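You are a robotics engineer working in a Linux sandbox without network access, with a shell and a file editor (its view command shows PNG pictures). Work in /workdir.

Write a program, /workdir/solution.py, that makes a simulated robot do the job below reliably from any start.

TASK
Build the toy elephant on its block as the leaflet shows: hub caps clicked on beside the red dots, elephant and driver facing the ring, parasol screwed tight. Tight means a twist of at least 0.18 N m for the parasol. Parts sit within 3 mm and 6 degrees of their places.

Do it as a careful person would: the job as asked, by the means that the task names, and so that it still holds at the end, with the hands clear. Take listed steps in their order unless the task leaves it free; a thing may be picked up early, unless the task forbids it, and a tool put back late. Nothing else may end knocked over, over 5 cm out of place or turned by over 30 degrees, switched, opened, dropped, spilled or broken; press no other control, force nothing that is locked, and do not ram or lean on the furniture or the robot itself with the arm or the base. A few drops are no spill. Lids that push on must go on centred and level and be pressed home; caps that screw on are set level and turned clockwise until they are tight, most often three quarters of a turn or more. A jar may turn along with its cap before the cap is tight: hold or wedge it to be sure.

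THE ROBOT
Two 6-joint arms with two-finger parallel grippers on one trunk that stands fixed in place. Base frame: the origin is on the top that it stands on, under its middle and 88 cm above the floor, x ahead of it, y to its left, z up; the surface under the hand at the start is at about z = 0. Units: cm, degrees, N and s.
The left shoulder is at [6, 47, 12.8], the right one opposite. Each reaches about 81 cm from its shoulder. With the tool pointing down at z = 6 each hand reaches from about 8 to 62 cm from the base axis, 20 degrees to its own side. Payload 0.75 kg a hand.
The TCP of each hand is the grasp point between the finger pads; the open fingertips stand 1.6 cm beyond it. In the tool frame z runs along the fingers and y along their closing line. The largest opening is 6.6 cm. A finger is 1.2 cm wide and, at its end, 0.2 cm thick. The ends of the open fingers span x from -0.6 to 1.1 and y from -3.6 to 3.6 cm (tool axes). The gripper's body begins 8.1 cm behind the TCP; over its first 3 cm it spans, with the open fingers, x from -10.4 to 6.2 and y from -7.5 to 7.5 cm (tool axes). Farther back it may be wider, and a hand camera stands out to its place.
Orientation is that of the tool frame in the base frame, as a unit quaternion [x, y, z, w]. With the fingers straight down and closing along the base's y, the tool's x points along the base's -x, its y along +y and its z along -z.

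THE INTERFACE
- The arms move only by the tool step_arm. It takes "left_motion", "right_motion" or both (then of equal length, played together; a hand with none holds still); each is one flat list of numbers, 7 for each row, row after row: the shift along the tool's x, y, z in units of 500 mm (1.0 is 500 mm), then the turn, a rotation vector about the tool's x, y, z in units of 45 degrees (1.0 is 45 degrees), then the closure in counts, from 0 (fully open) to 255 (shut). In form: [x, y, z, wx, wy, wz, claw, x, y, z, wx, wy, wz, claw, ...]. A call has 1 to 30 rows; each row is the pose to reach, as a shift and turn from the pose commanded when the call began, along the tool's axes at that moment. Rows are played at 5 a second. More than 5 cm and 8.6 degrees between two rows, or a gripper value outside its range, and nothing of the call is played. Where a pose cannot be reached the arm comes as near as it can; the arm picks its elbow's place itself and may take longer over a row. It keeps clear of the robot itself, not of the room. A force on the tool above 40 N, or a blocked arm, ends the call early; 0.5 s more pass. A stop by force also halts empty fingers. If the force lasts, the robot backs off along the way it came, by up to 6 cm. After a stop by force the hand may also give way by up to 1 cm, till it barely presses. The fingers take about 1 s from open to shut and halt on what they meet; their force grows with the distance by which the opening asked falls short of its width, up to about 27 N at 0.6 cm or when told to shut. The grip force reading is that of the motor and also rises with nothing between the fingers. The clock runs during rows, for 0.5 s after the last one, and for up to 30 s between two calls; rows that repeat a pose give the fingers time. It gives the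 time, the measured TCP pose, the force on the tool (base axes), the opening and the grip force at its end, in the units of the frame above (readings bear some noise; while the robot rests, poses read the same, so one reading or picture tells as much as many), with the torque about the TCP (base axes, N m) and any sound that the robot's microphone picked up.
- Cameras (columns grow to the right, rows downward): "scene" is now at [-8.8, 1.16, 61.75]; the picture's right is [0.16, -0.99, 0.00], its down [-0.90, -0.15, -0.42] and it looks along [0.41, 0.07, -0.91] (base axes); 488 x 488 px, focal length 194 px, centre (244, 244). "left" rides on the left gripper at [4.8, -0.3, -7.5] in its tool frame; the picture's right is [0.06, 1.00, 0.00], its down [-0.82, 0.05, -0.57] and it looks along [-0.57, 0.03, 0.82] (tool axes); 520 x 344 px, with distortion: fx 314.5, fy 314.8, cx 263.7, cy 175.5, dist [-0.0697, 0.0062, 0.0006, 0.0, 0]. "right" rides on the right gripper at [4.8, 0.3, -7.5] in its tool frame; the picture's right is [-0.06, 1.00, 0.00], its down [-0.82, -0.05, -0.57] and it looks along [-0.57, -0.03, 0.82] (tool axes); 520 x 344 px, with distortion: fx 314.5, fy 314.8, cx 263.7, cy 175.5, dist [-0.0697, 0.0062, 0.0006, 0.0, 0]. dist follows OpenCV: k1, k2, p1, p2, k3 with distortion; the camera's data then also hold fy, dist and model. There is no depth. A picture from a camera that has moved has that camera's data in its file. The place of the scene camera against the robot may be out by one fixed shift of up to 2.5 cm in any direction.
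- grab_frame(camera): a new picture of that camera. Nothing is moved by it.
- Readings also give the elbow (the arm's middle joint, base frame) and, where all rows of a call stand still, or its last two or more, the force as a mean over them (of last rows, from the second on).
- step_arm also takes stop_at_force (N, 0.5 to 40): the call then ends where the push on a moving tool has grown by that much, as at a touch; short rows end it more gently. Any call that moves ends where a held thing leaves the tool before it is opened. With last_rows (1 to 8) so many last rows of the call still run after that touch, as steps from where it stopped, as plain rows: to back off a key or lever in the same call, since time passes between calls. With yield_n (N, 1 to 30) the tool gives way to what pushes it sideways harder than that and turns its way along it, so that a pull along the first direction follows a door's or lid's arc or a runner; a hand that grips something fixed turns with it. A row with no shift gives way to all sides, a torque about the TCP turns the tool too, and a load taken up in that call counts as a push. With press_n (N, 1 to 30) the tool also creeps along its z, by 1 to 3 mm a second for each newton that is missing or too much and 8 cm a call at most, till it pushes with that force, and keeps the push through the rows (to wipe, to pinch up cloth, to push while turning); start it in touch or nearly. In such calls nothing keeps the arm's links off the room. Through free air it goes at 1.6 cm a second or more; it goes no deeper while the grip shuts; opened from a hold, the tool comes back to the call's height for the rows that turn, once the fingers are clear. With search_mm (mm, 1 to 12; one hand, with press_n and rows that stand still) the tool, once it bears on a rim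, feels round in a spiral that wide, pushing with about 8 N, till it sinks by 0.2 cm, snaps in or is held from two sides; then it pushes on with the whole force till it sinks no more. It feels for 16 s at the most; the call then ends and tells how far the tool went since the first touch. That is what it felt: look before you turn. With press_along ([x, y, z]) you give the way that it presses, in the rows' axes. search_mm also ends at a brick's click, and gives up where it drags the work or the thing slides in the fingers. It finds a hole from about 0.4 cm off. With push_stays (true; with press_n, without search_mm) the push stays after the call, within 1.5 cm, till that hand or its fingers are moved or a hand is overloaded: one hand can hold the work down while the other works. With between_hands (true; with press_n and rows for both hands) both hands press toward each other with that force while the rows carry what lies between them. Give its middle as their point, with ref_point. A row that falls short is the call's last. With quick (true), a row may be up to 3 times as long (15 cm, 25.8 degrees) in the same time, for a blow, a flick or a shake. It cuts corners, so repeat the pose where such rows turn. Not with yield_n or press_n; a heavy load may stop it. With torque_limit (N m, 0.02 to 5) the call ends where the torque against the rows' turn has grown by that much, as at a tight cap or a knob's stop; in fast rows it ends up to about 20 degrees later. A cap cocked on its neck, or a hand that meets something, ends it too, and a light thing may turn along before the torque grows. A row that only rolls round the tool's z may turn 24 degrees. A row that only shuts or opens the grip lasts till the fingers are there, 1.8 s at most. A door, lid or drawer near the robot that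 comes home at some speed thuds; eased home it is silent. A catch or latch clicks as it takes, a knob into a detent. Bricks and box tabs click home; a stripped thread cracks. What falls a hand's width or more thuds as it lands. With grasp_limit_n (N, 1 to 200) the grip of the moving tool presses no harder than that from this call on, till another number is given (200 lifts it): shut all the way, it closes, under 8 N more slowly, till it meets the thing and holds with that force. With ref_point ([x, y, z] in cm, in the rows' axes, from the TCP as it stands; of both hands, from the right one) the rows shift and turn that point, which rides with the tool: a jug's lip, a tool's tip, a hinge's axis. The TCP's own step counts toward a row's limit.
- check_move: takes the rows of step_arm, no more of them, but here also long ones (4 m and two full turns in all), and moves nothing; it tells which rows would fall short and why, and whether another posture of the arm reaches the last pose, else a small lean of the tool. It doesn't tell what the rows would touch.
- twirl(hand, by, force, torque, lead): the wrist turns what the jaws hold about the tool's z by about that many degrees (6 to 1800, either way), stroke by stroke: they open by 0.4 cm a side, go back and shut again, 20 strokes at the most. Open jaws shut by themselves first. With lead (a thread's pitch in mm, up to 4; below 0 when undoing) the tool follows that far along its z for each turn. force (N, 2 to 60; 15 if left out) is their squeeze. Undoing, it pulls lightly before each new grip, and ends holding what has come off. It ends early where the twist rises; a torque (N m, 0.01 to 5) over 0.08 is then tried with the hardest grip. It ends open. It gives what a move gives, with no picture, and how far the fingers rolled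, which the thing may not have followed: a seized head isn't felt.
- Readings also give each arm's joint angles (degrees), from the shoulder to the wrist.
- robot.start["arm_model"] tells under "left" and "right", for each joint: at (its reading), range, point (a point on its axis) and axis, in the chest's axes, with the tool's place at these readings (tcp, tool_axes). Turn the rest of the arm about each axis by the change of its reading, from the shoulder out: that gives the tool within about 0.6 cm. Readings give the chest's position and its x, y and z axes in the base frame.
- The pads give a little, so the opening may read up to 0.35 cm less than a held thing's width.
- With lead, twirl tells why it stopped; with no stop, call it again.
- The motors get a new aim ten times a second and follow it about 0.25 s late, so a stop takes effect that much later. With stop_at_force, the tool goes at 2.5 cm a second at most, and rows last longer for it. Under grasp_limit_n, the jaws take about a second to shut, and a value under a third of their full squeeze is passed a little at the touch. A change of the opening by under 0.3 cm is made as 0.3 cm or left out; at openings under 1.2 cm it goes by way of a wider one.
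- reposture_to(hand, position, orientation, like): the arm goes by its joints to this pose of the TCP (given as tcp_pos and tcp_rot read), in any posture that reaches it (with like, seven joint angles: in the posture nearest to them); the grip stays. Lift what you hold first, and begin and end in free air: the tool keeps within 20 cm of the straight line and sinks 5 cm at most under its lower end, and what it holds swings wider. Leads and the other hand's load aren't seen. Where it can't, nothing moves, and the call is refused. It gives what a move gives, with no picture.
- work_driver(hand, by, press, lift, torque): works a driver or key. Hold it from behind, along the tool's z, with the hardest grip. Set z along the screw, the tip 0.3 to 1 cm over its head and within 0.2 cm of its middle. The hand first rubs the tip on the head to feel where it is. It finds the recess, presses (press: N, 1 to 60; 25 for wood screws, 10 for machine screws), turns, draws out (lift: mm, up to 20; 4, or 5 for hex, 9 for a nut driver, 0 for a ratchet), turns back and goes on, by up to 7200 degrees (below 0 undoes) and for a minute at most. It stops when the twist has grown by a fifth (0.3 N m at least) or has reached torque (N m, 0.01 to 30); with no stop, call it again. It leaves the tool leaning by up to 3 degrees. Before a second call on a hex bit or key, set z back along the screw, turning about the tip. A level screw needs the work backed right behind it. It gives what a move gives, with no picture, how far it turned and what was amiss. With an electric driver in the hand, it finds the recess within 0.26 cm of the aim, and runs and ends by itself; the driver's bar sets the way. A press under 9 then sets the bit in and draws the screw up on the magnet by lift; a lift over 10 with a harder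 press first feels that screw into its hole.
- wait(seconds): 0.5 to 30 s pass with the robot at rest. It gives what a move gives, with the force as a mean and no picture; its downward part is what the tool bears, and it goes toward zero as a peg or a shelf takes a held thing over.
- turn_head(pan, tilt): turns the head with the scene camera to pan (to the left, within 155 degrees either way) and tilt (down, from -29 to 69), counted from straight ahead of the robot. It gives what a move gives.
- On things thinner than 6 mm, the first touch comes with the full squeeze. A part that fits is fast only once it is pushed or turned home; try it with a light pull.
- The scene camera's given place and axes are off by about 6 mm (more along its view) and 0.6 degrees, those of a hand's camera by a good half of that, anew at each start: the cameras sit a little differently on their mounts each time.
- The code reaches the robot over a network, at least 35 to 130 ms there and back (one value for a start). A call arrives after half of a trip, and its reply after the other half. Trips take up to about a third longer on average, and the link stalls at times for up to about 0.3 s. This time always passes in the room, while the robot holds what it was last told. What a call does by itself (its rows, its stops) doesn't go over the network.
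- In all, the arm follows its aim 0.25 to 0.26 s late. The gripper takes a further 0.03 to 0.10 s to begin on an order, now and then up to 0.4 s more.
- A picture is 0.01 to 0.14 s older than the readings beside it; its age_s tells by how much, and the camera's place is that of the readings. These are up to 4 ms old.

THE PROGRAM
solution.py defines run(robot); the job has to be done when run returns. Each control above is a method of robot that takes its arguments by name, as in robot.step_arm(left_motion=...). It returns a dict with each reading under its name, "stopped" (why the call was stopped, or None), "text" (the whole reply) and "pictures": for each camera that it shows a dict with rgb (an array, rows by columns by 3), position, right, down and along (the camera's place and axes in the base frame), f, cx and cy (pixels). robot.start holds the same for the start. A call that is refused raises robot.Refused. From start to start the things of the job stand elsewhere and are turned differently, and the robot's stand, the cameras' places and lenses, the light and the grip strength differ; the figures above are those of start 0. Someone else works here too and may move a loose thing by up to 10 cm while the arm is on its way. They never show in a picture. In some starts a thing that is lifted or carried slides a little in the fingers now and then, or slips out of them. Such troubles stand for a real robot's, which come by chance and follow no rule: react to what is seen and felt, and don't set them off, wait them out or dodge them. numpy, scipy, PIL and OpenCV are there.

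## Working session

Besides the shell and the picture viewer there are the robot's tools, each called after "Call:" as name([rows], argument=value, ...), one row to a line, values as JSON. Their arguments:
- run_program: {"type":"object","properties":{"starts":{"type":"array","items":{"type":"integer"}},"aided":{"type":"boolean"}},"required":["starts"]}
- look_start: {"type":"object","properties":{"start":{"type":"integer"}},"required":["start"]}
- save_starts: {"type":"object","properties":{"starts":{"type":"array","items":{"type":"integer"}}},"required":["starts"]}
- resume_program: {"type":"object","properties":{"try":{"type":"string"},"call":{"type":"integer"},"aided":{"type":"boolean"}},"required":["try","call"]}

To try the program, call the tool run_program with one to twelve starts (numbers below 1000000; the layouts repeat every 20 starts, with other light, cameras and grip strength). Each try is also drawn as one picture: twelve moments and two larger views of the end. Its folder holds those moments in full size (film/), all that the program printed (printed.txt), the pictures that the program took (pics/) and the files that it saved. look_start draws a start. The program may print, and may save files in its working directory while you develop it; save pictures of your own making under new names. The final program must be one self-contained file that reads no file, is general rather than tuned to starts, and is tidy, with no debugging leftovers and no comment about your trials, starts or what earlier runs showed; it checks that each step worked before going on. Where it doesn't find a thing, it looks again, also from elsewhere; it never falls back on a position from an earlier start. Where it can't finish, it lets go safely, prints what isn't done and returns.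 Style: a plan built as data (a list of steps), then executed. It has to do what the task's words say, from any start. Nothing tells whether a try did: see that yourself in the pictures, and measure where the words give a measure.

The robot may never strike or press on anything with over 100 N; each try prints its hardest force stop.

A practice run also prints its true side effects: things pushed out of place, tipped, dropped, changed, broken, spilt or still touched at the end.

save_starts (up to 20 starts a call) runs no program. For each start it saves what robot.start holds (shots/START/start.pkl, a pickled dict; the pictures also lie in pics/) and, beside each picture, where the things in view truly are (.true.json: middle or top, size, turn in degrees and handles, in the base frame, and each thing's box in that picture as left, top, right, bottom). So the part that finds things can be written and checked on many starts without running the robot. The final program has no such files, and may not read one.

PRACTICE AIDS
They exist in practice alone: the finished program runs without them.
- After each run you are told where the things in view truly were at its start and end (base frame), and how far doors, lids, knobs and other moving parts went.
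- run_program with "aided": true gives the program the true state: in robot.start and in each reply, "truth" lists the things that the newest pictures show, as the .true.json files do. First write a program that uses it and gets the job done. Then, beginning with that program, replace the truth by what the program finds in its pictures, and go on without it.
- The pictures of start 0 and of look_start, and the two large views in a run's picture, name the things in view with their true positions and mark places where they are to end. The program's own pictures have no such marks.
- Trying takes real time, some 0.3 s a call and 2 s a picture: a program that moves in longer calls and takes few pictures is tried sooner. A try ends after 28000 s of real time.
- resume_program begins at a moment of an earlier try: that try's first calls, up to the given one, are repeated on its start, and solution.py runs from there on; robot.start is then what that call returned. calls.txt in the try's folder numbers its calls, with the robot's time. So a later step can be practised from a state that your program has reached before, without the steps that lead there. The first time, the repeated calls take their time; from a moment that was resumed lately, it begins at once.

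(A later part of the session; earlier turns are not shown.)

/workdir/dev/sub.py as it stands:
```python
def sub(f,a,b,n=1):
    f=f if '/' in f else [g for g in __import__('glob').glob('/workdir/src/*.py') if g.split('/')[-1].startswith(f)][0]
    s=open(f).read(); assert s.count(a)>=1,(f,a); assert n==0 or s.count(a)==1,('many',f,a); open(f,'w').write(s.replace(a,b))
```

```bash
cd /workdir && cat src/e_belief.py src/f_scene.py
```

```text
# ---------------------------------------------------------------- what is known, and how well


def spread_of(shifts, turns, axes=np.eye(3)):
    """The covariance of a pose, from standard deviations along and about three axes."""
    return block_diag(*(axes @ np.diag(np.broadcast_to(v, 3) ** 2.0) @ axes.T for v in (shifts, turns)))


def spread_about(point, spread):
    """The covariance of a pose that strays so much about one of its points."""
    lever = adjoint(shift(point))
    return lever @ spread @ lever.T


class Node:
    """A pose in its parent's frame, or in the base frame."""

    def __init__(self, local=np.eye(4), parent=None):
        self.local, self.parent, self.slot = local, parent, None

    @property
    def pose(self):
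        return self.local if self.parent is None else self.parent.pose @ self.local

    def effect(self):
        return np.eye(6)

    def correct(self, change):
        self.local = self.local @ nudge(change)


class Linkage(Node):
    """An arm whose joints truly stand at fixed offsets from their readings."""

    def __init__(self, side):
        super().__init__()
        self.side, self.joints, self.offsets = side, np.zeros(6), np.zeros(6)

    def effect(self):
        return jacobian(self.side, self.joints + self.offsets)

    def correct(self, change):
        self.offsets = self.offsets + change
        self.local = tool_pose(self.side, self.joints + self.offsets)


class Belief:
    """A Kalman filter over a tree of poses: the arms, the cameras and the things."""

    def __init__(self):
        self.nodes, self.cov = [], np.zeros((0, 0))

    def add(self, node, spread=np.zeros((6, 6))):
        node.slot = slice(len(self.cov), len(self.cov) + 6)
        self.nodes.append(node)
        self.cov = block_diag(self.cov, spread)
        return node

    def slopes(self, node):
        """How a node's pose, along its own axes, depends on every unknown."""
        if node is None:
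            return np.zeros((6, len(self.cov)))
        slopes = adjoint(inv(node.local)) @ self.slopes(node.parent)
        slopes[:, node.slot] += node.effect()
        return slopes

    def relative(self, base, node):
        """A node's pose in another's frame, how it depends on the unknowns, and its covariance."""
        pose = node.pose if base is None else inv(base.pose) @ node.pose
        slopes = self.slopes(node) - adjoint(inv(pose)) @ self.slopes(base)
        return pose, slopes, slopes @ self.cov @ slopes.T

    def learn(self, slopes, before, change, after):
        """Takes in that a quantity of covariance `before` was found changed, with covariance `after`."""
        gain = self.cov @ np.linalg.solve(before, slopes).T
        self.cov = self.cov - gain @ (before - after) @ gain.T
        self.cov = (self.cov + self.cov.T) / 2
        for node in self.nodes:
            node.correct(gain[node.slot] @ change)

    def constrain(self, base, node, twists, values, noise):
        """Takes in that some combinations of a node's shift and turn against another have these values."""
        slopes = np.atleast_2d(twists) @ self.relative(base, node)[1]
        noise = np.diag(np.broadcast_to(noise, len(slopes)) ** 2.0)
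        self.learn(slopes, slopes @ self.cov @ slopes.T + noise, np.atleast_1d(values), 0 * noise)

    def loosen(self, node, spread):
        self.cov[node.slot, node.slot] += spread

    def fade(self, node, kept, spread):
        """Lets a node drift back toward its parent's pose and its usual covariance."""
        node.local = nudge(twist_of(node.local) * kept)
        self.cov[node.slot] *= kept
        self.cov[:, node.slot] *= kept
        self.loosen(node, spread * (1 - kept ** 2))

    def reset(self, node, parent, local, spread):
        node.parent, node.local = parent, local
        self.cov[node.slot] = self.cov[:, node.slot] = 0
        self.loosen(node, spread)

    def attach(self, node, parent):
        """From now on the node rides with this parent."""
        local, slopes, _ = self.relative(parent, node)
        change = np.eye(len(self.cov))
        change[node.slot] = slopes
        node.parent, node.local, self.cov = parent, local, change @ self.cov @ change.T


# ---------------------------------------------------------------- fitting a shape to a picture

Fit = namedtuple("Fit", "change spread share support points")


def pixel_slopes(picture, points, pose):
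    """How the pixels of a shape's points move with its shift and turn."""
    moves = np.concatenate([np.broadcast_to(np.eye(3), (len(points), 3, 3)),
                            np.radians(np.cross(np.eye(3), points[:, None]))], 1)
    moved = picture.project(apply(pose, points[:, None] + moves * 1e-3))
    return np.swapaxes(moved - picture.project(apply(pose, points))[:, None], 1, 2) / 1e-3


def viewing_error(shape, pose):
    """The part of a fit's error that more edge points do not average out."""
    ray = inv(pose)[:3, 3] - shape.middle
    spread = spread_of(0.0008 * norm(ray), 0.1 + 0.25 / shape.radius)
    spread[:3, :3] += np.outer(ray, ray) * (0.002 + 0.004 / shape.radius) ** 2
    return spread_about(shape.middle, spread)


def align(picture, shape, pose, spread, others):
    """Fits a shape to the picture's edges, from a pose in the camera's frame with this covariance."""
    change, left = np.zeros(6), spread
    sway = pixel_slopes(picture, shape.middle[None], pose)[0]
    stray = np.sqrt(np.trace(sway @ spread @ sway.T) / 2)
    if stray > 5:
        distance = norm(apply(pose, shape.middle))
        matcher = Matcher(picture, shape, distance, shadow(picture, others, 0, distance - shape.radius))
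        slid = matcher.slide(pose, 3.5 * stray)[2]
        moved = np.diff(picture.project(np.array([apply(p, shape.middle) for p in (pose, slid)])), axis=0)[0]
        gain = spread @ sway.T @ inv(sway @ spread @ sway.T + np.eye(2) * (1 + matcher.cell) ** 2)
        change, left = gain @ moved, spread - gain @ sway @ spread
    firmness = block_diag(inv(spread), 1 / 0.3 ** 2)
    random = np.random.default_rng(0)
    for _ in range(6):
        here = pose @ nudge(change)
        edges = visible_edges(picture, shape, here, others)
        if len(edges.points) < 12:
            return Fit(change, spread, 0.0, 0.0, len(edges.points))
        pixels, normals = edge_pixels(picture, edges, here)
        slopes = np.einsum("na,nak->nk", normals, pixel_slopes(picture, edges.points, here))
        stray = np.sqrt(np.percentile(((slopes @ left) * slopes).sum(1), 80))
        offsets, strength, brighter = find_edges(picture, edges, pixels, normals, int(np.clip(2.8 * stray + 2, 3, 16)))
        offsets = offsets + (slopes @ change)[:, None]
        width = max(0.7, 0.45 * stray)
        starts = change + random.multivariate_normal(np.zeros(6), left, 400 if stray > 1 else 1, method="eigh")
        starts[0] = change
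        few = slice(None, None, len(pixels) // 200 + 1)
        misses = offsets[few] - (starts @ slopes[few].T)[..., None]
        scores = np.log(0.15 + (strength[few] * np.exp(-0.5 * (misses / width) ** 2)).sum(2)) @ edges.weights[few]
        tries = [climb(np.r_[start, 0], firmness, slopes, edges.weights, offsets, strength, brighter, width)
                 for start in starts[np.argsort(-scores)[:5]]]
        _, state, information, support = max(tries, key=lambda result: result[0])
        moved, change = np.percentile(abs(slopes @ (state[:6] - change)), 90), state[:6]
        after = inv(information)[:6, :6]
        if stray < 1.2 and moved < 0.7:
            break
        left = left * min(0.25, (max(moved, 0.5) / stray / 2) ** 2) + after
    return Fit(change, after, support / edges.weights.sum(), support, len(edges.points))


def climb(state, firmness, slopes, weights, offsets, strength, brighter, width):
    """Moves a pose onto the nearest suitable edges; its seventh number is how far bright areas bleed out."""
    for width in np.geomspace(width, 0.7, 7):
        misses = offsets + brighter * state[6] - (slopes @ state[:6])[:, None]
        shares = strength * np.exp(-0.5 * (misses / width) ** 2)
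        total = shares.sum(1) + 1e-12
        trust = weights * total / (total + 0.1)
        rows = np.c_[slopes, -(shares * brighter).sum(1) / total]
        pull = rows.T * trust / (3 * width ** 2)
        information = firmness + pull @ rows
        state = state + np.linalg.solve(information, pull @ ((shares * misses).sum(1) / total) - firmness @ state)
    score = weights @ np.log(1 + total / 0.1) / 3 - state @ firmness @ state / 2
    return score, state, information, trust.sum()


# ---------------------------------------------------------------- the things on the table

# spins: how many turns about z look alike (0 for a round thing); ups: the ways up that it can rest.
Kind = namedtuple("Kind", "solids spins ups")
KINDS = {
    "leaflet": Kind(leaflet_solids, 1, [Z]),
    "block": Kind(stand_solids, 1, [Z]),
    "cart": Kind(cart_solids, 1, [Z]),
    "rest": Kind(rest_solids, 1, [Z]),
    "rack": Kind(rack_solids, 1, [Z]),
    "holder": Kind(holder_solids, 4, [Z]),
    "elephant": Kind(elephant_solids, 1, [Z, (0.1, 1, 0), (0.1, -1, 0)]),
    "saddle": Kind(saddle_solids, 2, [Z, -Z, X, Y]),
    "parasol": Kind(parasol_solids, 0, [X, (0.64, 0, -0.77), (0.94, 0, 0.35)]),
    "seat": Kind(seat_solids, 0, [Z, -Z, (1, 0, 0.17)]),
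    "driver": Kind(driver_solids, 1, [Z, -X, (-0.5, 0.87, 0), (-0.5, -0.87, 0), (0.97, 0, 0.25)]),
    "axle": Kind(axle_solids, 0, [(0.97, 0, -0.25), Z]),
    "wheel": Kind(wheel_solids, 0, [Z, X]),
    "cap": Kind(cap_solids, 0, [X, Z]),
}

# Where the fixtures hold the parts: the fixture, the part's pose in it, and its play in cm and degrees.
ENDS = {"front": -1, "rear": 1}
NESTS = {"cart": ("block", np.eye(4), (0.1, 0.08, 0.02), (0.1, 0.1, 0.8)),
         "parasol": ("holder", shift(0, 0, 0.62), (0.08, 0.08, 0.04), (2, 2, 0))}
for end, sign in ENDS.items():
    NESTS[f"{end} axle"] = ("rest", shift(-4.0, 3.4 * sign, 3.0) @ ry(90), (0.04, 0.06, 0.25), (0.8, 0.8, 0))
    NESTS[f"{end} wheel"] = ("rack", shift(3.0, 3.4 * sign, 3.0) @ ry(90), (0.06, 0.1, 0.12), (2, 2.5, 0))
    NESTS[f"{end} cap"] = ("rack", shift(-2.42, 3.4 * sign, 3.0) @ ry(-90), (0.05, 0.06, 0.15), (2, 1, 0))


class Thing(Node):
    def __init__(self, name):
        super().__init__()
        self.name, self.kind = name, KINDS[name.split()[-1]]
        self.shape = shape_of(self.kind.solids)
        self.found, self.new, self.confirmed, self.fit = False, True, False, None

    @property
    def middle(self):
        return apply(self.pose, self.shape.middle)

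    def resting(self, up):
        """Its pose on the table with this way up, and with its middle over the origin."""
        pose = turn_onto(up, Z) if angle_between(up, Z) < 179 else rx(180)
        return shift(*-apply(pose, self.shape.middle)[:2], -apply(pose, self.shape.vertices)[:, 2].min()) @ pose

    def on_table(self, pose, aside, yaw):
        """The covariance of this pose on the table, when it may have slid and turned so much."""
        upright = self.kind.ups[0] is Z and pose[2, 2] > 0.99
        height, tilt = (0.02, 0.15) if upright else (0.1, 4)
        return spread_about(self.shape.middle, spread_of((aside, aside, height), (tilt, tilt, yaw), pose[:3, :3].T))


class Camera(Node):
    """A camera on its mount, which sits a little off the place that the robot reports."""

    def __init__(self, name, mount, parent=None):
        super().__init__(mount, parent)
        self.name, self.mount, self.table_tint = name, mount, None


class Scene(Belief):
    """The things, the hands and the cameras, as the pictures have shown them."""

    def __init__(self):
        super().__init__()
        self.hands = {}
        names = ["leaflet", "block", "rest", "rack", "elephant", "saddle", "holder", "parasol", "seat", "driver"]
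        names += [name for name in NESTS if name not in names]
        self.things = {name: self.add(Thing(name)) for name in names}

    def __getitem__(self, name):
        return self.things[name]

    def family(self, thing):
        """A thing and all that rides on it."""
        riders = [other for other in self.things.values() if other.parent is thing and other.found]
        return [thing] + [member for rider in riders for member in self.family(rider)]

    def forget(self, thing):
        """Takes a thing, and all that it holds, as no longer found."""
        for member in self.family(thing):
            member.found = member.confirmed = False

    def obstacles(self, but=()):
        """The robot's mast and the things that are found, as (shape, pose)."""
        things = [thing for thing in self.things.values() if thing.found and thing not in but]
        return [(shape_of(mast_solids), np.eye(4)), *((thing.shape, thing.pose) for thing in things)]

    def bodies(self, camera, but=(), everything=False):
        """All that may hide something from a camera, as (shape, pose in the camera's frame)."""
        bodies = self.obstacles(but)
        for hand in self.hands.values():
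            bodies.append((hand.fingers, hand.tool.pose))
            if hand.camera is not camera:
                bodies.append((shape_of(hand_solids), hand.tool.pose))
        view = inv(camera.pose)
        return [(shape, view @ pose) for shape, pose in bodies
                if everything or apply(view @ pose, shape.middle)[2] > -shape.radius]

    def fit(self, camera, picture, node, shape, others, slack):
        """Fits a node's shape to a picture; gives the fit and a function that takes it in."""
        pose, slopes, spread = self.relative(camera, node)
        spread = spread + viewing_error(shape, pose) + slack
        fit = align(picture, shape, pose, spread, others)

        def accept():
            self.loosen(node, slack)
            self.learn(slopes, spread, fit.change, fit.spread)
        return fit, accept

    def measure(self, camera, picture, thing, slack=None):
        """Whether a picture shows the thing where it should be; None if too little of it could show."""
        others = self.bodies(camera, [thing])
        fit, accept = self.fit(camera, picture, thing, thing.shape, others, 0)
        if slack is not None and fit.share < SURE_SHARE:
            loose, accept_loose = self.fit(camera, picture, thing, thing.shape, others, slack)
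            if loose.share > fit.share + 0.07:
                fit, accept = loose, accept_loose
        thing.fit = fit
        if fit.points < 25:
            return None
        if fit.share > LEAST_SHARE:
            accept()
        return fit.share > LEAST_SHARE

    def in_view(self, camera, picture, farthest):
        """The things near enough to be measured in a picture, the largest first."""
        sizes = {}
        for thing in self.things.values():
            middle = apply(inv(camera.pose), thing.middle)
            size = thing.shape.radius / norm(middle) * picture.focal[0]
            if thing.found and 2 < middle[2] < farthest and picture.inside(picture.project(middle), -size / 3):
                sizes[thing] = size
        return sorted(sizes, key=sizes.get, reverse=True)

    def match(self, camera, picture, thing, riders, near):
        """The best match for a thing that holds these riders, in all of a picture that nothing else explains."""
        shape = Shape(*thing.shape.solids,
                      *(placed(local, solid) for rider, local in riders for solid in rider.shape.solids))
        others = self.bodies(camera, [thing, *(rider for rider, _ in riders)])
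        taken = shadow(picture, others, 1) | ~picture.table_area(camera.pose)
        view, matches, trials = inv(camera.pose), [], []
        rests = [rz(yaw) @ thing.resting(up) for up in thing.kind.ups
                 for spins in [thing.kind.spins if abs(up[2]) == 1 else 1]
                 for yaw in (np.arange(0, 360 / spins, 15) if spins else [0])]
        for place, distance in seeds(picture, camera.pose, shape, taken, near):
            matcher = Matcher(picture, shape, distance, taken)
            reach = 0.7 * shape.radius / distance * picture.focal[0] + 2
            matches += [matcher.slide_level(camera.pose, shift(*place[:2], 0) @ rest, reach) for rest in rests]
        for score, pose in sorted(matches, key=lambda match: -match[0]):
            if len(trials) < 6 and score > 0 and all(apart(pose, trial.pose) for trial in trials):
                spread = thing.on_table(pose, 0.006 * norm(pose[:3, 3] - camera.pose[:3, 3]), 6)
                fit = align(picture, shape, view @ pose, spread + 9 * viewing_error(shape, view @ pose), others)
                tiny = shape.radius / norm(pose[:3, 3] - camera.pose[:3, 3]) * picture.focal[0] < 9
                usual = 1.0 if angle_between(pose[2, :3], thing.kind.ups[0]) < 5 or not thing.new else 0.7
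                trials.append(Match(score * usual * (0.25 if tiny else fit.share ** 2), pose, fit, riders, tiny))
        return max(trials, key=lambda trial: trial.score, default=None)

    def search(self, camera, picture, thing, near=None):
        """Looks for a thing anywhere on the table, or near some place."""
        nested = [(self[name], nest[1]) for name, nest in NESTS.items()
                  if nest[0] == thing.name and (self[name].new or self[name].parent is thing)]
        choices = [nested] + [[]] * (thing.name == "holder" and bool(nested))
        matches = [self.match(camera, picture, thing, choice, near) for choice in choices]
        best = max(filter(None, matches), key=lambda match: match.score, default=None)
        if best is None or (best.fit.share < LEAST_SHARE and not best.tiny):
            return False
        self.reset(thing, None, best.pose, thing.on_table(best.pose, 10, 30))
        pose, slopes, before = self.relative(camera, thing)
        gain = before @ inv(before + best.fit.spread + viewing_error(thing.shape, pose))
        self.learn(slopes, before + 1e-8 * np.eye(6), gain @ best.fit.change, before - gain @ before)
        thing.found, thing.new, thing.fit = True, False, best.fit
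        for rider, _ in nested:
            rider.found, rider.new, rider.parent = False, True, None
        for rider, local in best.riders:
            self.reset(rider, thing, local, spread_of(*NESTS[rider.name][2:]))
            rider.found, rider.new = True, False
        return True


Match = namedtuple("Match", "score pose fit riders tiny")
SURE_SHARE, LEAST_SHARE = 0.5, 0.38


def apart(pose, other):
    step = twist_of(inv(pose) @ other)
    return norm(step[:3]) > 1.5 or norm(step[3:]) > 25


def seeds(picture, camera, shape, taken, near):
    """Places on the table where a picture has unexplained patches of a shape's colours, with their distances."""
    shares = np.bincount(shape.skin[1], minlength=8) / len(shape.skin[1])
    colours = [colour for colour in range(HOLE) if shares[colour] > 0.1]
    evidence = picture.likeness[colours].max(0) * ~taken
    height = shape.middle[2] - shape.vertices[:, 2].min()
    size = shape.radius / camera[2, 3] * picture.focal[0] * 0.8
    evidence = cv2.GaussianBlur(evidence, (0, 0), max(size / 2.5, 1)) - cv2.GaussianBlur(evidence, (0, 0), size)
    found, best = [], evidence.max()
    for _ in range(30):
        _, peak, _, pixel = cv2.minMaxLoc(evidence)
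        if peak < max(0.04, 0.25 * best) or len(found) == 10:
            break
        cv2.circle(evidence, pixel, int(size) + 2, 0, -1)
        place = on_level(camera, picture.rays(pixel), min(height, 4))
        if near is None or norm(place[:2] - near[0][:2]) < near[1]:
            found.append((place, norm(place - camera[:3, 3])))
    return found
```

```bash
cd /workdir && cat dev/hooks.py dev/x_job.py dev/mk.py dev/replay.py dev/lib.py dev/dry.py dev/dryall.sh dev/sub.py dev/build.py
```

```text
# ======== development hooks (never part of the final program)
import pickle, time, os, sys, traceback
np.set_printoptions(precision=2, suppress=True, linewidth=200)
LOG = open('log.txt', 'w', buffering=1)
def log(*a): print(f'[{DEV.calls} {DEV.clock:.0f}]', *a, file=LOG)
class DEV:
    calls = 0; clock = 0; looks = 0; job = None; cpu = 0
class Spy:
    def __init__(s, robot): s.r = robot; s.start = robot.start; s.Refused = robot.Refused
    def __getattr__(s, k):
        def f(**kw):
            r = getattr(s.r, k)(**kw); DEV.calls += 1; DEV.clock = r.get('clock', DEV.clock)
            known = ('stopped','text','clock','pictures','chest position','chest axes','head pan, tilt','truth','taken')
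            odd = {a: b for a, b in r.items() if a not in known and 'joints allow' not in a and not a.split('_', 1)[-1] in ('tcp_pos','tcp_rot','ft_force','torque','opening','grip_force','joint angles','elbow','mean force','mean torque')}
            if r.get('stopped') or odd: log('REPLY', k, r.get('stopped'), odd)
            if k == 'grab_frame': DEV.frame = r['pictures'][kw['camera']]
            return r
        return f
def freeze(scene):
    idx = {id(n): i for i, n in enumerate(scene.nodes)}
    enc = lambda v: ('@node', idx[id(v)]) if isinstance(v, Node) else v
    skip = ('kind', 'shape', 'fit', 'slot', 'robot', 'scene', 'linkage', 'tool', 'camera', 'reply')
    d = lambda o: {k: enc(v) for k, v in vars(o).items() if k not in skip}
    return dict(cov=scene.cov.copy(), nodes=[d(n) for n in scene.nodes], hands={s: d(h) for s, h in scene.hands.items()})
def thaw(scene, st):
    dec = lambda v: scene.nodes[v[1]] if isinstance(v, tuple) and len(v) == 2 and isinstance(v[0], str) and v[0] == '@node' else v
    scene.cov = st['cov'].copy()
    for o, d in [*zip(scene.nodes, st['nodes']), *((scene.hands[s], st['hands'][s]) for s in SIDES)]:
        for k, v in d.items(): setattr(o, k, dec(v))
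def wrap_method(cls, name, after=None, before=None):
    f = getattr(cls, name)
    def g(self, *a, **k):
        b = before(self, *a, **k) if before else None
        r = f(self, *a, **k)
        if after: after(self, r, b, *a, **k)
        return r
    setattr(cls, name, g)
def _look_before(self, hand, slacks=None, **k):
    return pickle.dumps(freeze(self.scene)), {t.name: v for t, v in (slacks or {}).items()}, time.process_time()
def _look_after(self, seen, b, hand, slacks=None, **k):
    os.makedirs('looks', exist_ok=True)
    pickle.dump(dict(side=hand.side, before=b[0], slacks=b[1], after=freeze(self.scene), frame=DEV.frame), open(f'looks/{DEV.calls}.pkl', 'wb'))
    log('look', hand.side, ' '.join(f"{t.name.replace(' ','_')}:{t.fit.share:.2f}/{t.fit.points}{'' if v else '?' if v is None else '!'}" for t, v in seen.items()), 'cpu %.1f' % (time.process_time() - b[2]))
wrap_method(Eyes, 'look', _look_after, _look_before)
def _search_after(self, r, b, camera, picture, thing, near=None):
    log('search', camera.name, thing.name, r, *((thing.middle, 'up', thing.pose[2, :3], 'share %.2f' % thing.fit.share) if r else ()))
    os.makedirs('looks', exist_ok=True)
    pickle.dump(dict(side=camera.name, before=b, thing=thing.name, after=freeze(self), frame=DEV.frame), open(f'looks/{DEV.calls}_{thing.name.replace(" ","_")}.pkl', 'wb'))
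wrap_method(Scene, 'search', _search_after, lambda self, *a, **k: pickle.dumps(freeze(self)))
_trouble_init = Trouble.__init__
def _ti(self, *a): _trouble_init(self, *a); log('TROUBLE', *a)
Trouble.__init__ = _ti
def _mis(b, step):
    p, base = b.scene[step.part], b.scene[step.base]
    pose = inv(base.pose) @ p.pose
    alike = min(look_alikes(p), key=lambda t: norm(twist_of(inv(step.seat @ t) @ pose)[3:]))
    off = apply(pose @ inv(alike), step.tip) - apply(step.seat, step.tip)
    _, _, cov = b.scene.relative(base, p)
    J = pose[:3, :3] @ adjoint(shift(-apply(inv(alike), step.tip)))[:3]
    return 'tip', off, 'sd', np.sqrt(np.diag(J @ cov @ J.T)), 'rot', step.seat[:3,:3] @ twist_of(inv(step.seat) @ pose @ inv(alike))[3:]
def _after_look(self, seen, b, hand, slacks=None, **k):
    st = DEV.step
    if st and DEV.job.scene[st.part].found and norm(DEV.job.scene[st.part].pose[:3,3] - (DEV.job.scene[st.base].pose @ st.seat)[:3,3]) < st.travel + 4:
        log('   ', *_mis(DEV.job, st))
wrap_method(Eyes, 'look', _after_look)
def _after_follow(self, r, b, path, pace=1.0, free=True, **k):
    log('move', self.side, 'rows/pace', pace, 'err', (tool_pose(self.side, self.joints) - tool_pose(self.side, path[-1]))[:3, 3], 'at', self.tool.pose[:3, 3], 'F', self.force, 'op %.2f' % self.opening, *(['local', twist_of(self.held.local)] if self.held and 0 else []))
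wrap_method(Hand, 'follow', _after_follow)
wrap_method(Hand, 'grip', lambda self, r, b, opening, *a, **k: log('grip', self.side, '%.2f ->' % opening, self.opening, self.reply[self.side + '_grip_force']))
wrap_method(Handler, 'grasp', None, lambda self, part, hold: log('PICK', part.name, hold.hand.side, 'cost %.1f' % hold.cost, 'lean', round(np.degrees(np.arctan2(-hold.grip.pose[0,2], -hold.grip.pose[2,2]))), 'z', (part.pose @ hold.turned @ hold.grip.pose)[:3, 2]))
def save_state(b, k):
    os.makedirs('states', exist_ok=True)
    pickle.dump(dict(scene=freeze(b.scene), start=DEV.start, k=k, calls=DEV.calls, eyes=b.eyes.finger_looks, reply={h.side: {a: v for a, v in h.reply.items() if a != 'pictures'} for h in b.hands}), open(f'states/{k}.pkl', 'wb'))
    log('STATE', k)
def begin(robot):
    robot = Spy(robot); DEV.step = None
    if RESUME:
        st = pickle.load(open(RESUME, 'rb')); robot.start = st['start']; DEV.calls = st['calls']
    DEV.start = robot.start
    b = DEV.job = Builder(robot, PLAN)
    if RESUME:
        thaw(b.scene, st['scene']); b.eyes.finger_looks = st['eyes']
        for h in b.hands: h.reply = st['reply'][h.side]
        return b, st['k']
    for h in b.hands: h.take_aim()
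    b.eyes.survey()
    return b, 0
def run(robot):
    try:
        b, first = begin(robot)
        for k in range(first, LAST):
            save_state(b, k); DEV.step = PLAN[k]
            if k in SKIP: continue
            b.fit(PLAN[k]); print(PLAN[k].part, np.round(b.misfit(PLAN[k]), 2), 'call', DEV.calls)
        save_state(b, LAST)
    except Exception:
        log(traceback.format_exc()); print(traceback.format_exc()[-300:])
"""mk.py last [resume=run_dir:k] [skip=..] [extra files]"""
import sys,subprocess,pickle
last=int(sys.argv[1]); res=None; skip=[]; extra=[]
for a in sys.argv[2:]:
    if a.startswith('resume='):
        d,k=a[7:].split(':'); res=f'/workdir/runs/{d}/states/{k}.pkl'; print('resume',d,'call',pickle.load(open(res,'rb'))['calls'])
    elif a.startswith('skip='): skip=list(map(int,a[5:].split(',')))
    else: extra.append(a)
open('/tmp/cfg.py','w').write(f'LAST={last}\nRESUME={res!r}\nSKIP={skip}\n')
subprocess.run(['python3','dev/build.py','dev/hooks.py','/tmp/cfg.py','dev/x_job.py',*extra])
"""offline copies of saved states"""
import sys; sys.path.insert(0,'/workdir/dev')
from lib import *
_h=open('/workdir/dev/hooks.py').read()
exec(_h[_h.index('def freeze'):_h.index('def wrap_method')])
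class Fake:
    def __init__(s): s.start=pickle.load(open('/workdir/shots/0/start.pkl','rb'))
def world():
    r=Fake(); sc=Scene(); L,R=(Hand(r,sc,s) for s in SIDES); eyes=Eyes(r,sc)
    return sc,L,R,eyes
def load(path,which='before'):
    d=pickle.load(open(path,'rb')); sc,L,R,eyes=world()
    st=d[which]; thaw(sc,pickle.loads(st) if isinstance(st,bytes) else st)
    cam=eyes.head if d['side']=='scene' else sc.hands[d['side']].camera
    p=Picture(d['frame']); p.table_tint=cam.table_tint if cam.table_tint is not None else p.measure_table()
    if d['side']!='scene' and which=='before': sc.hands[d['side']].take_pose(p.read_pose@inv(cam.mount))
    return sc,L,R,eyes,cam,p,d
import sys,os,pickle,json,glob,time
from scipy import ndimage
_src=''.join(open(f).read() for f in sorted(glob.glob('/workdir/src/*.py')))
open('/tmp/_all.py','w').write(_src)
exec(compile(_src,'/tmp/_all.py','exec'))
np.set_printoptions(precision=2,suppress=True,linewidth=180)
from PIL import Image, ImageDraw
sys.path.insert(0,'/workdir/dev')
from sheet import sheet
def overlay(pic,bodies,scale=3,crop=None,hide=(),flip=True,spacing=3):
    im=Image.fromarray(pic.rgb).resize((pic.width*scale,pic.height*scale),Image.BICUBIC); D=ImageDraw.Draw(im)
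    allp=[]
    for sh,T in bodies:
        e=visible_edges(pic,sh,T,[b for b in list(bodies)+list(hide) if b[1] is not T],spacing); px=edge_pixels(pic,e,T)[0]
        for p,o in zip((px+0.5)*scale,e.outline):
            D.ellipse([p[0]-1,p[1]-1,p[0]+.5,p[1]+.5],fill=(255,0,255) if o else (0,255,255))
        allp.append(px)
    if crop:
        P=np.vstack(allp[:1]) if len(allp[0]) else np.array([[260,172]])
        c=(P.min(0)+P.max(0))/2*scale
        im=im.crop((int(c[0]-crop[0]*scale/2),int(c[1]-crop[1]*scale/2),int(c[0]+crop[0]*scale/2),int(c[1]+crop[1]*scale/2)))
    return im.rotate(180) if flip else im
"""dry.py layouts: the whole plan with a perfect robot and perfect knowledge; reports costs, relays and the least clearance"""
exec(open('/workdir/dev/truescene.py').read())
class Refused(Exception): pass
OUT=[]
def fake_play(self,aims,**o):
    self.aim=np.array(aims[-1]); STAT['rows']+=len(aims); STAT['calls']+=1
    return True
def fake_follow(self,path,pace=1.0,free=True,**o):
    p=spaced(self.side,np.vstack([self.joints,path]),pace); STAT['rows']+=len(p)+3; STAT['calls']+=1+len(p)//27
    fine=spaced(self.side,np.vstack([self.joints,path]),0.15,False)
    but=self.scene.family(self.held) if self.held else []
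    r=self.clearance(fine,but=but,alone=True).min(); r2=self.clearance(fine,but=list(self.scene.things.values())).min()
    if min(r,r2)<0.1 and not (sys._getframe(2).f_code.co_name in ('mate','let_go') and r2>0.1): OUT.append(f'<{self.side[0]} tight {r:.2f} {r2:.2f} {sys._getframe(1).f_code.co_name}/{sys._getframe(2).f_code.co_name}>')
    self.linkage.joints=np.array(path[-1]); self.linkage.correct(0); self.aim=self.joints
    return True
def fake_grip(self,opening,limit=200):
    self.opening=round(opening,2) if opening>0 else STAT['width']; STAT['calls']+=1; STAT['rows']+=6
Hand.play,Hand.follow,Hand.grip=fake_play,fake_follow,fake_grip
Hand.take_aim=lambda s:None
def fake_look(self,hand,slacks=None,**k):
    STAT['looks']+=1
    return {t:True for t in self.scene.things.values()}
Eyes.look=fake_look
_g=Handler.grasp
def grasp(self,thing,hold):
    STAT['width']=hold.grip.width; g=hold.grip.pose
    OUT.append(f"{thing.name.replace('front ','f').replace('rear ','r')[:5]}:{hold.hand.side[0]}{hold.cost:.0f}/{np.degrees(np.arctan2(-g[0,2],-g[2,2])):.0f}")
    return _g(self,thing,hold)
Handler.grasp=grasp
def dry(s,plan=PLAN):
    global STAT
    STAT=dict(rows=0,calls=0,looks=0); OUT.clear(); w=layout(s)
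    if not w: return
    b=Builder.__new__(Builder); b.scene,b.hands,b.eyes=w[0],list(w[1:3]),w[3]; b.steps={st.part:st for st in PLAN}; t0=time.time()
    try:
        for st in plan: b.fit(st)
    except Trouble as e: OUT.append(f'FAIL {st.part}: {e}')
    print(s,'%.0fs'%(time.time()-t0),' '.join(OUT),STAT['calls'],STAT['looks'],flush=True)
    return b
if __name__=='__main__':
    for s in map(int,sys.argv[1].split(',')): dry(s)
cd /workdir; (python3 dev/dry.py 0,1,2,3,4,5,6,7,8,9 > /tmp/o1 2>&1 &  python3 dev/dry.py 10,11,12,13,14,15,16,17,18,19 > /tmp/o2 2>&1; wait); cat /tmp/o1 /tmp/o2 | cut -c1-420
def sub(f,a,b,n=1):
    f=f if '/' in f else [g for g in __import__('glob').glob('/workdir/src/*.py') if g.split('/')[-1].startswith(f)][0]
    s=open(f).read(); assert s.count(a)>=1,(f,a); assert n==0 or s.count(a)==1,('many',f,a); open(f,'w').write(s.replace(a,b))
"""build.py [extra files...]: solution.py = src/*.py + extra (dev hooks / experiments)"""
import glob,sys
text=''.join(open(f).read() for f in sorted(glob.glob('/workdir/src/*.py')))
text=text.rstrip('\n')+'\n'
for f in sys.argv[1:]: text+='\n\n'+open(f).read()
open('/workdir/solution.py','w').write(text); compile(text,'solution.py','exec'); print(len(text.splitlines()),'lines')
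```

```bash
cd /workdir && cat src/c_kinematics.py && python3 - <<'E'
exec(open('/workdir/dev/sub.py').read())
sub('dev/hooks.py', "'truth','taken')", "'truth','taken','stops so far')")
E
python3 dev/mk.py 10 skip=4,5 && cat dev/truescene.py | head -40
```

```text
# ---------------------------------------------------------------- the arms' geometry
# Joint angles are counted about the z, y, y, z, y and z axes of the links.

SIDES = ("left", "right")
SHOULDER = {"left": np.array([6, 47, 12.8]), "right": np.array([6, -47, 12.8])}
JOINT_AXES = (2, 1, 1, 2, 1, 2)
LINKS = np.array([(0, 0, 0), (5.955, 0, 30), (0, 0, 30), (0, 0, 0), (0, 0, 0), (0, 0, 19.98)])
JOINT_RANGE = np.array([(-76.5, 76.5), (-45, 70), (12, 158), (-170, 170), (8, 126), (-175, 175)])


def link_poses(side, joints):
    """The poses at the six joints and at the tool, for one or many sets of joint angles."""
    joints = np.radians(joints)
    pose, poses = shift(SHOULDER[side]), []
    for k, axis in enumerate(JOINT_AXES):
        spin = np.tile(np.eye(4), joints.shape[:-1] + (1, 1))
        a, b = (axis + 1) % 3, (axis + 2) % 3
        spin[..., a, a] = spin[..., b, b] = np.cos(joints[..., k])
        spin[..., b, a] = np.sin(joints[..., k])
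        spin[..., a, b] = -spin[..., b, a]
        poses.append(pose @ spin)
        pose = poses[-1] @ shift(LINKS[k])
    return poses + [pose]


def tool_pose(side, joints):
    return link_poses(side, joints)[-1]


def joints_for(side, pose):
    """The elbow-up joint angles for one or many tool poses; NaN beyond the arm's reach."""
    x, y, z = np.moveaxis(pose[..., :3, 3] - pose[..., :3, 2] * LINKS[5, 2] - SHOULDER[side], -1, 0)
    upper, lower, crook = norm(LINKS[1]), LINKS[2, 2], np.arctan2(LINKS[1, 0], LINKS[1, 2])
    cosine = (x * x + y * y + z * z - upper ** 2 - lower ** 2) / (2 * upper * lower)
    bend = np.arccos(np.where(abs(cosine) <= 1, cosine, np.nan))
    lean = np.arctan2(np.hypot(x, y), z) - np.arctan2(lower * np.sin(bend), upper + lower * cosine) - crook
    arm = np.degrees(np.stack([np.arctan2(y, x), lean, bend + crook, 0 * x, 0 * x, 0 * x], -1))
    wrist = np.swapaxes(tool_pose(side, arm), -1, -2)[..., :3, :3] @ pose[..., :3, :3]
    arm[..., 3] = np.degrees(np.arctan2(wrist[..., 1, 2], wrist[..., 0, 2]))
    arm[..., 4] = np.degrees(np.arccos(np.clip(wrist[..., 2, 2], -1, 1)))
    arm[..., 5] = np.degrees(np.arctan2(wrist[..., 2, 1], -wrist[..., 2, 0]))
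    return arm


def joint_room(joints):
    """How far the joints are from the nearest end of their ranges."""
    return np.nan_to_num(np.minimum(joints - JOINT_RANGE[:, 0], JOINT_RANGE[:, 1] - joints).min(-1), nan=-99)


def jacobian(side, joints):
    """The tool's shift and turn, along its own axes, for a degree of each joint."""
    *links, tool = link_poses(side, joints)
    axes = np.array([link[:3, axis] for link, axis in zip(links, JOINT_AXES)])
    arms = tool[:3, 3] - np.array([link[:3, 3] for link in links])
    return np.hstack([np.radians(np.cross(axes, arms)) @ tool[:3, :3], axes @ tool[:3, :3]]).T


def adjoint(pose):
    """Carries a small shift and turn from a pose's own axes to those that the pose is given in."""
    matrix = np.zeros((6, 6))
    matrix[:3, :3] = matrix[3:, 3:] = pose[:3, :3]
    matrix[:3, 3:] = np.radians(np.cross(pose[:3, 3], pose[:3, :3].T).T)
    return matrix


1980 lines
exec(open('/workdir/dev/replay.py').read())
def truths(s):
    out={}
    for c in ('scene','left','right'):
        for t in json.load(open(f'/workdir/shots/{s}/pics/000_{c}.true.json'))['things']: out[t['name']]=t
    return out
MAP={'leaflet':('toy elephant leaflet',90),'block':('toy cart',90),'rest':('axle rest',0),'rack':('wheel rack',180),'elephant':('brass elephant',90),'saddle':('red saddle',90),'holder':('parasol block',0),'seat':('round seat',0),'driver':('elephant driver',90),'parasol':('parasol',0)}
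def true_scene(sc,s):
    tr=truths(s)
    for n,(k,dy) in MAP.items():
        th=sc[n]
        if k not in tr: print('missing',s,k); t=dict(centre=[tr['toy cart']['centre'][0]+6,-12,2],yaw=0,tilt=0)
        else: t=tr[k]
        pose=shift(*t['centre'][:2],0)@rz(t['yaw']+dy)@th.resting(Z)
        if n=='block': pose=shift(.83,0,0)@pose
        if n=='parasol':
            if t['tilt']<10: sc.reset(th,sc['holder'],NESTS[n][1],spread_of(.01,.1)); th.found,th.new=True,False; continue
            pose=shift(*t['centre'][:2],0)@rz(t['yaw'])@ry(t['tilt'])@shift(-th.shape.middle); pose=shift(0,0,-apply(pose,th.shape.vertices)[:,2].min())@pose
        sc.reset(th,None,pose,spread_of(.01,.1)); th.found,th.new=True,False
    for n,v in NESTS.items():
        if n!='parasol': sc.reset(sc[n],sc[v[0]],v[1],spread_of(.01,.1)); sc[n].found,sc[n].new=True,False
def layout(s):
    """a world in layout s, from the truth or, where that is incomplete, from a run's own survey"""
    sc,L,R,eyes=world()
    if s in (1,7,13,18):
        fs=[f for f in sorted(glob.glob('/workdir/runs/*/states/0.pkl')) if int(f.split('start')[1].split('/')[0])%20==s]
        if not fs: return None
        thaw(sc,pickle.load(open(fs[-1],'rb'))['scene'])
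    else: true_scene(sc,s)
    for h in (L,R): h.linkage.offsets=np.zeros(6); h.tool.local=np.eye(4); h.take_pose(tool_pose(h.side,PARKED)); h.aim=PARKED
    return sc,L,R,eyes
```

View /workdir/start0/pics/000_scene.png

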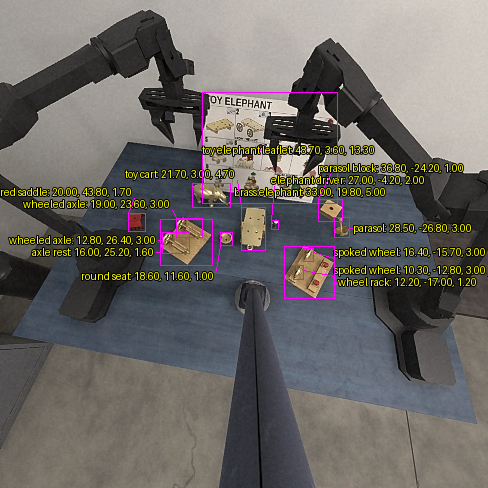

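Call:
run_program(starts=[0,3])

```text
start 0: the program ran to its end; ended at 68 s after 28 calls; force stops 0; side effects: none; picture: runs/014_start0/film.png
truly, at the start (base frame, cm): wheeled axle middle [12.8, 26.4, 3.0], turned 66.0 degrees; spoked wheel middle [10.3, -12.8, 3.0], turned -25.0 degrees; wheeled axle middle [19.0, 23.6, 3.0], turned 66.0 degrees; spoked wheel middle [16.4, -15.7, 3.0], turned -25.0 degrees; brass elephant middle [33.0, 19.8, 5.0], turned -12.0 degrees; red saddle middle [20.0, 43.8, 1.7], turned -163.0 degrees; round seat middle [18.6, 11.6, 1.0], turned 6.0 degrees; elephant driver middle [27.0, -4.2, 2.0], turned 125.0 degrees; parasol middle [28.5, -26.8, 3.0], turned -165.0 degrees; toy cart middle [21.7, 3.0, 4.7], turned -90.0 degrees; toy elephant leaflet middle [48.7, 3.6, 13.3], turned -90.0 degrees; axle rest middle [16.0, 25.2, 1.6], turned -114.0 degrees; parasol block middle [36.8, -24.2, 1.0], turned -119.0 degrees; wheel rack middle [12.2, -17.0, 1.2], turned -115.0 degrees
truly, at the end (base frame, cm): wheeled axle middle [12.8, 26.4, 3.0], turned 66.0 degrees; spoked wheel middle [10.3, -12.8, 3.0], turned -25.0 degrees; wheeled axle middle [19.0, 23.6, 3.0], turned 66.0 degrees; spoked wheel middle [16.4, -15.7, 3.0], turned -25.0 degrees; brass elephant middle [33.0, 19.8, 5.0], turned -12.0 degrees; red saddle middle [20.0, 43.8, 1.7], turned -163.0 degrees; round seat middle [12.0, 12.1, 1.0], turned -17.0 degrees; elephant driver middle [27.0, -4.2, 2.0], turned 125.0 degrees; parasol middle [28.5, -26.8, 3.0], turned -165.0 degrees; toy cart middle [21.7, 3.0, 4.7], turned -90.0 degrees; axle rest middle [16.0, 25.2, 1.6], turned -114.0 degrees; wheel rack middle [12.2, -17.0, 1.2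], turned -115.0 degrees; parasol block middle [36.8, -24.2, 1.0], turned -119.0 degrees; toy elephant leaflet middle [48.7, 3.6, 13.3], turned -90.0 degrees
.joints_to(shift(0, 0, 3) @ pose @ inv(thing.local)))
    ~~~~~~~~~~~~~~^^^^^^^^^^^^^^^^^^^^^^^^^^^^^^^^^^^^^^^^^^^^^^^^^^^^^^^^^^
  File "solution.py", line 1330, in travel_to
    raise Trouble(f"the {self.side} hand was stopped on its way")
<run_path>.Trouble: the left hand was stopped on its way

start 3: the program ran to its end; ended at 248 s after 125 calls; force stops 0; side effects: te stand is still touched; te wheel1 is still touched; te wheel1 does not stay where it was left; picture: runs/014_start3/film.png
truly, at the start (base frame, cm): wheeled axle middle [23.4, 18.5, 3.0], turned 90.0 degrees; spoked wheel middle [12.5, -11.9, 3.0], turned 20.0 degrees; wheeled axle middle [30.2, 18.5, 3.0], turned 90.0 degrees; spoked wheel middle [18.9, -9.6, 3.0], turned 20.0 degrees; brass elephant middle [40.2, 15.6, 5.0], turned 2.0 degrees; red saddle middle [30.5, 34.1, 1.7], turned 0.0 degrees; round seat middle [3.5, 15.1, 1.0], turned -113.0 degrees; elephant driver middle [35.7, -12.4, 2.0], turned 102.0 degrees; parasol middle [24.8, -30.8, 2.4], turned 17.0 degrees; toy cart middle [31.7, 3.0, 4.7], turned -90.0 degrees; axle rest middle [26.8, 18.7, 1.6], turned -90.0 degrees; wheel rack middle [16.8, -13.6, 1.2], turned -70.0 degrees; toy elephant leaflet middle [55.5, 8.9, 13.3], turned -90.0 degrees; parasol block middle [41.6, -22.0, 1.0], turned -90.0 degrees
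truly, at the end (base frame, cm): wheeled axle middle [28.2, 2.7, 4.3], turned -3.0 degrees; spoked wheel middle [11.8, -12.2, 3.0], turned -159.0 degrees; wheeled axle middle [37.0, 2.5, 4.3], turned -179.0 degrees; spoked wheel middle [18.3, -9.7, 3.1], turned 26.0 degrees; brass elephant middle [14.8, 3.0, 5.0], turned -60.0 degrees; red saddle middle [30.5, 34.1, 1.7], turned 0.0 degrees; round seat middle [3.5, 15.1, 1.0], turned -113.0 degrees; elephant driver middle [35.7, -12.4, 2.0], turned 102.0 degrees; red hub cap middle [20.4, -15.6, 3.0], turned -159.0 degrees; parasol middle [24.8, -30.8, 2.4], turned 17.0 degrees; wheel rack middle [16.0, -13.8, 1.2], turned -69.0 degrees; toy cart middle [31.7, 3.0, 4.7], turned -90.0 degrees; parasol block middle [41.6, -22.0, 1.0], turned -90.0 degrees; axle rest middle [28.3, 20.3, 1.6], turned -90.0 degrees; toy elephant leaflet middle [55.5, 8.9, 13.3], turned -90.0 degrees
front axle [0.17 0.31 2.28] call 62
rear axle [-0.05  0.15  0.58] call 114
^^^^^
  File "solution.py", line 1655, in pick
    hand = self.grasp(thing, hold)
  File "solution.py", line 1910, in g
    r = f(self, *a, **k)
  File "solution.py", line 1645, in grasp
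    raise Trouble(f"the fingers missed the {thing.name}")
<run_path>.Trouble: the fingers missed the front wheel
```

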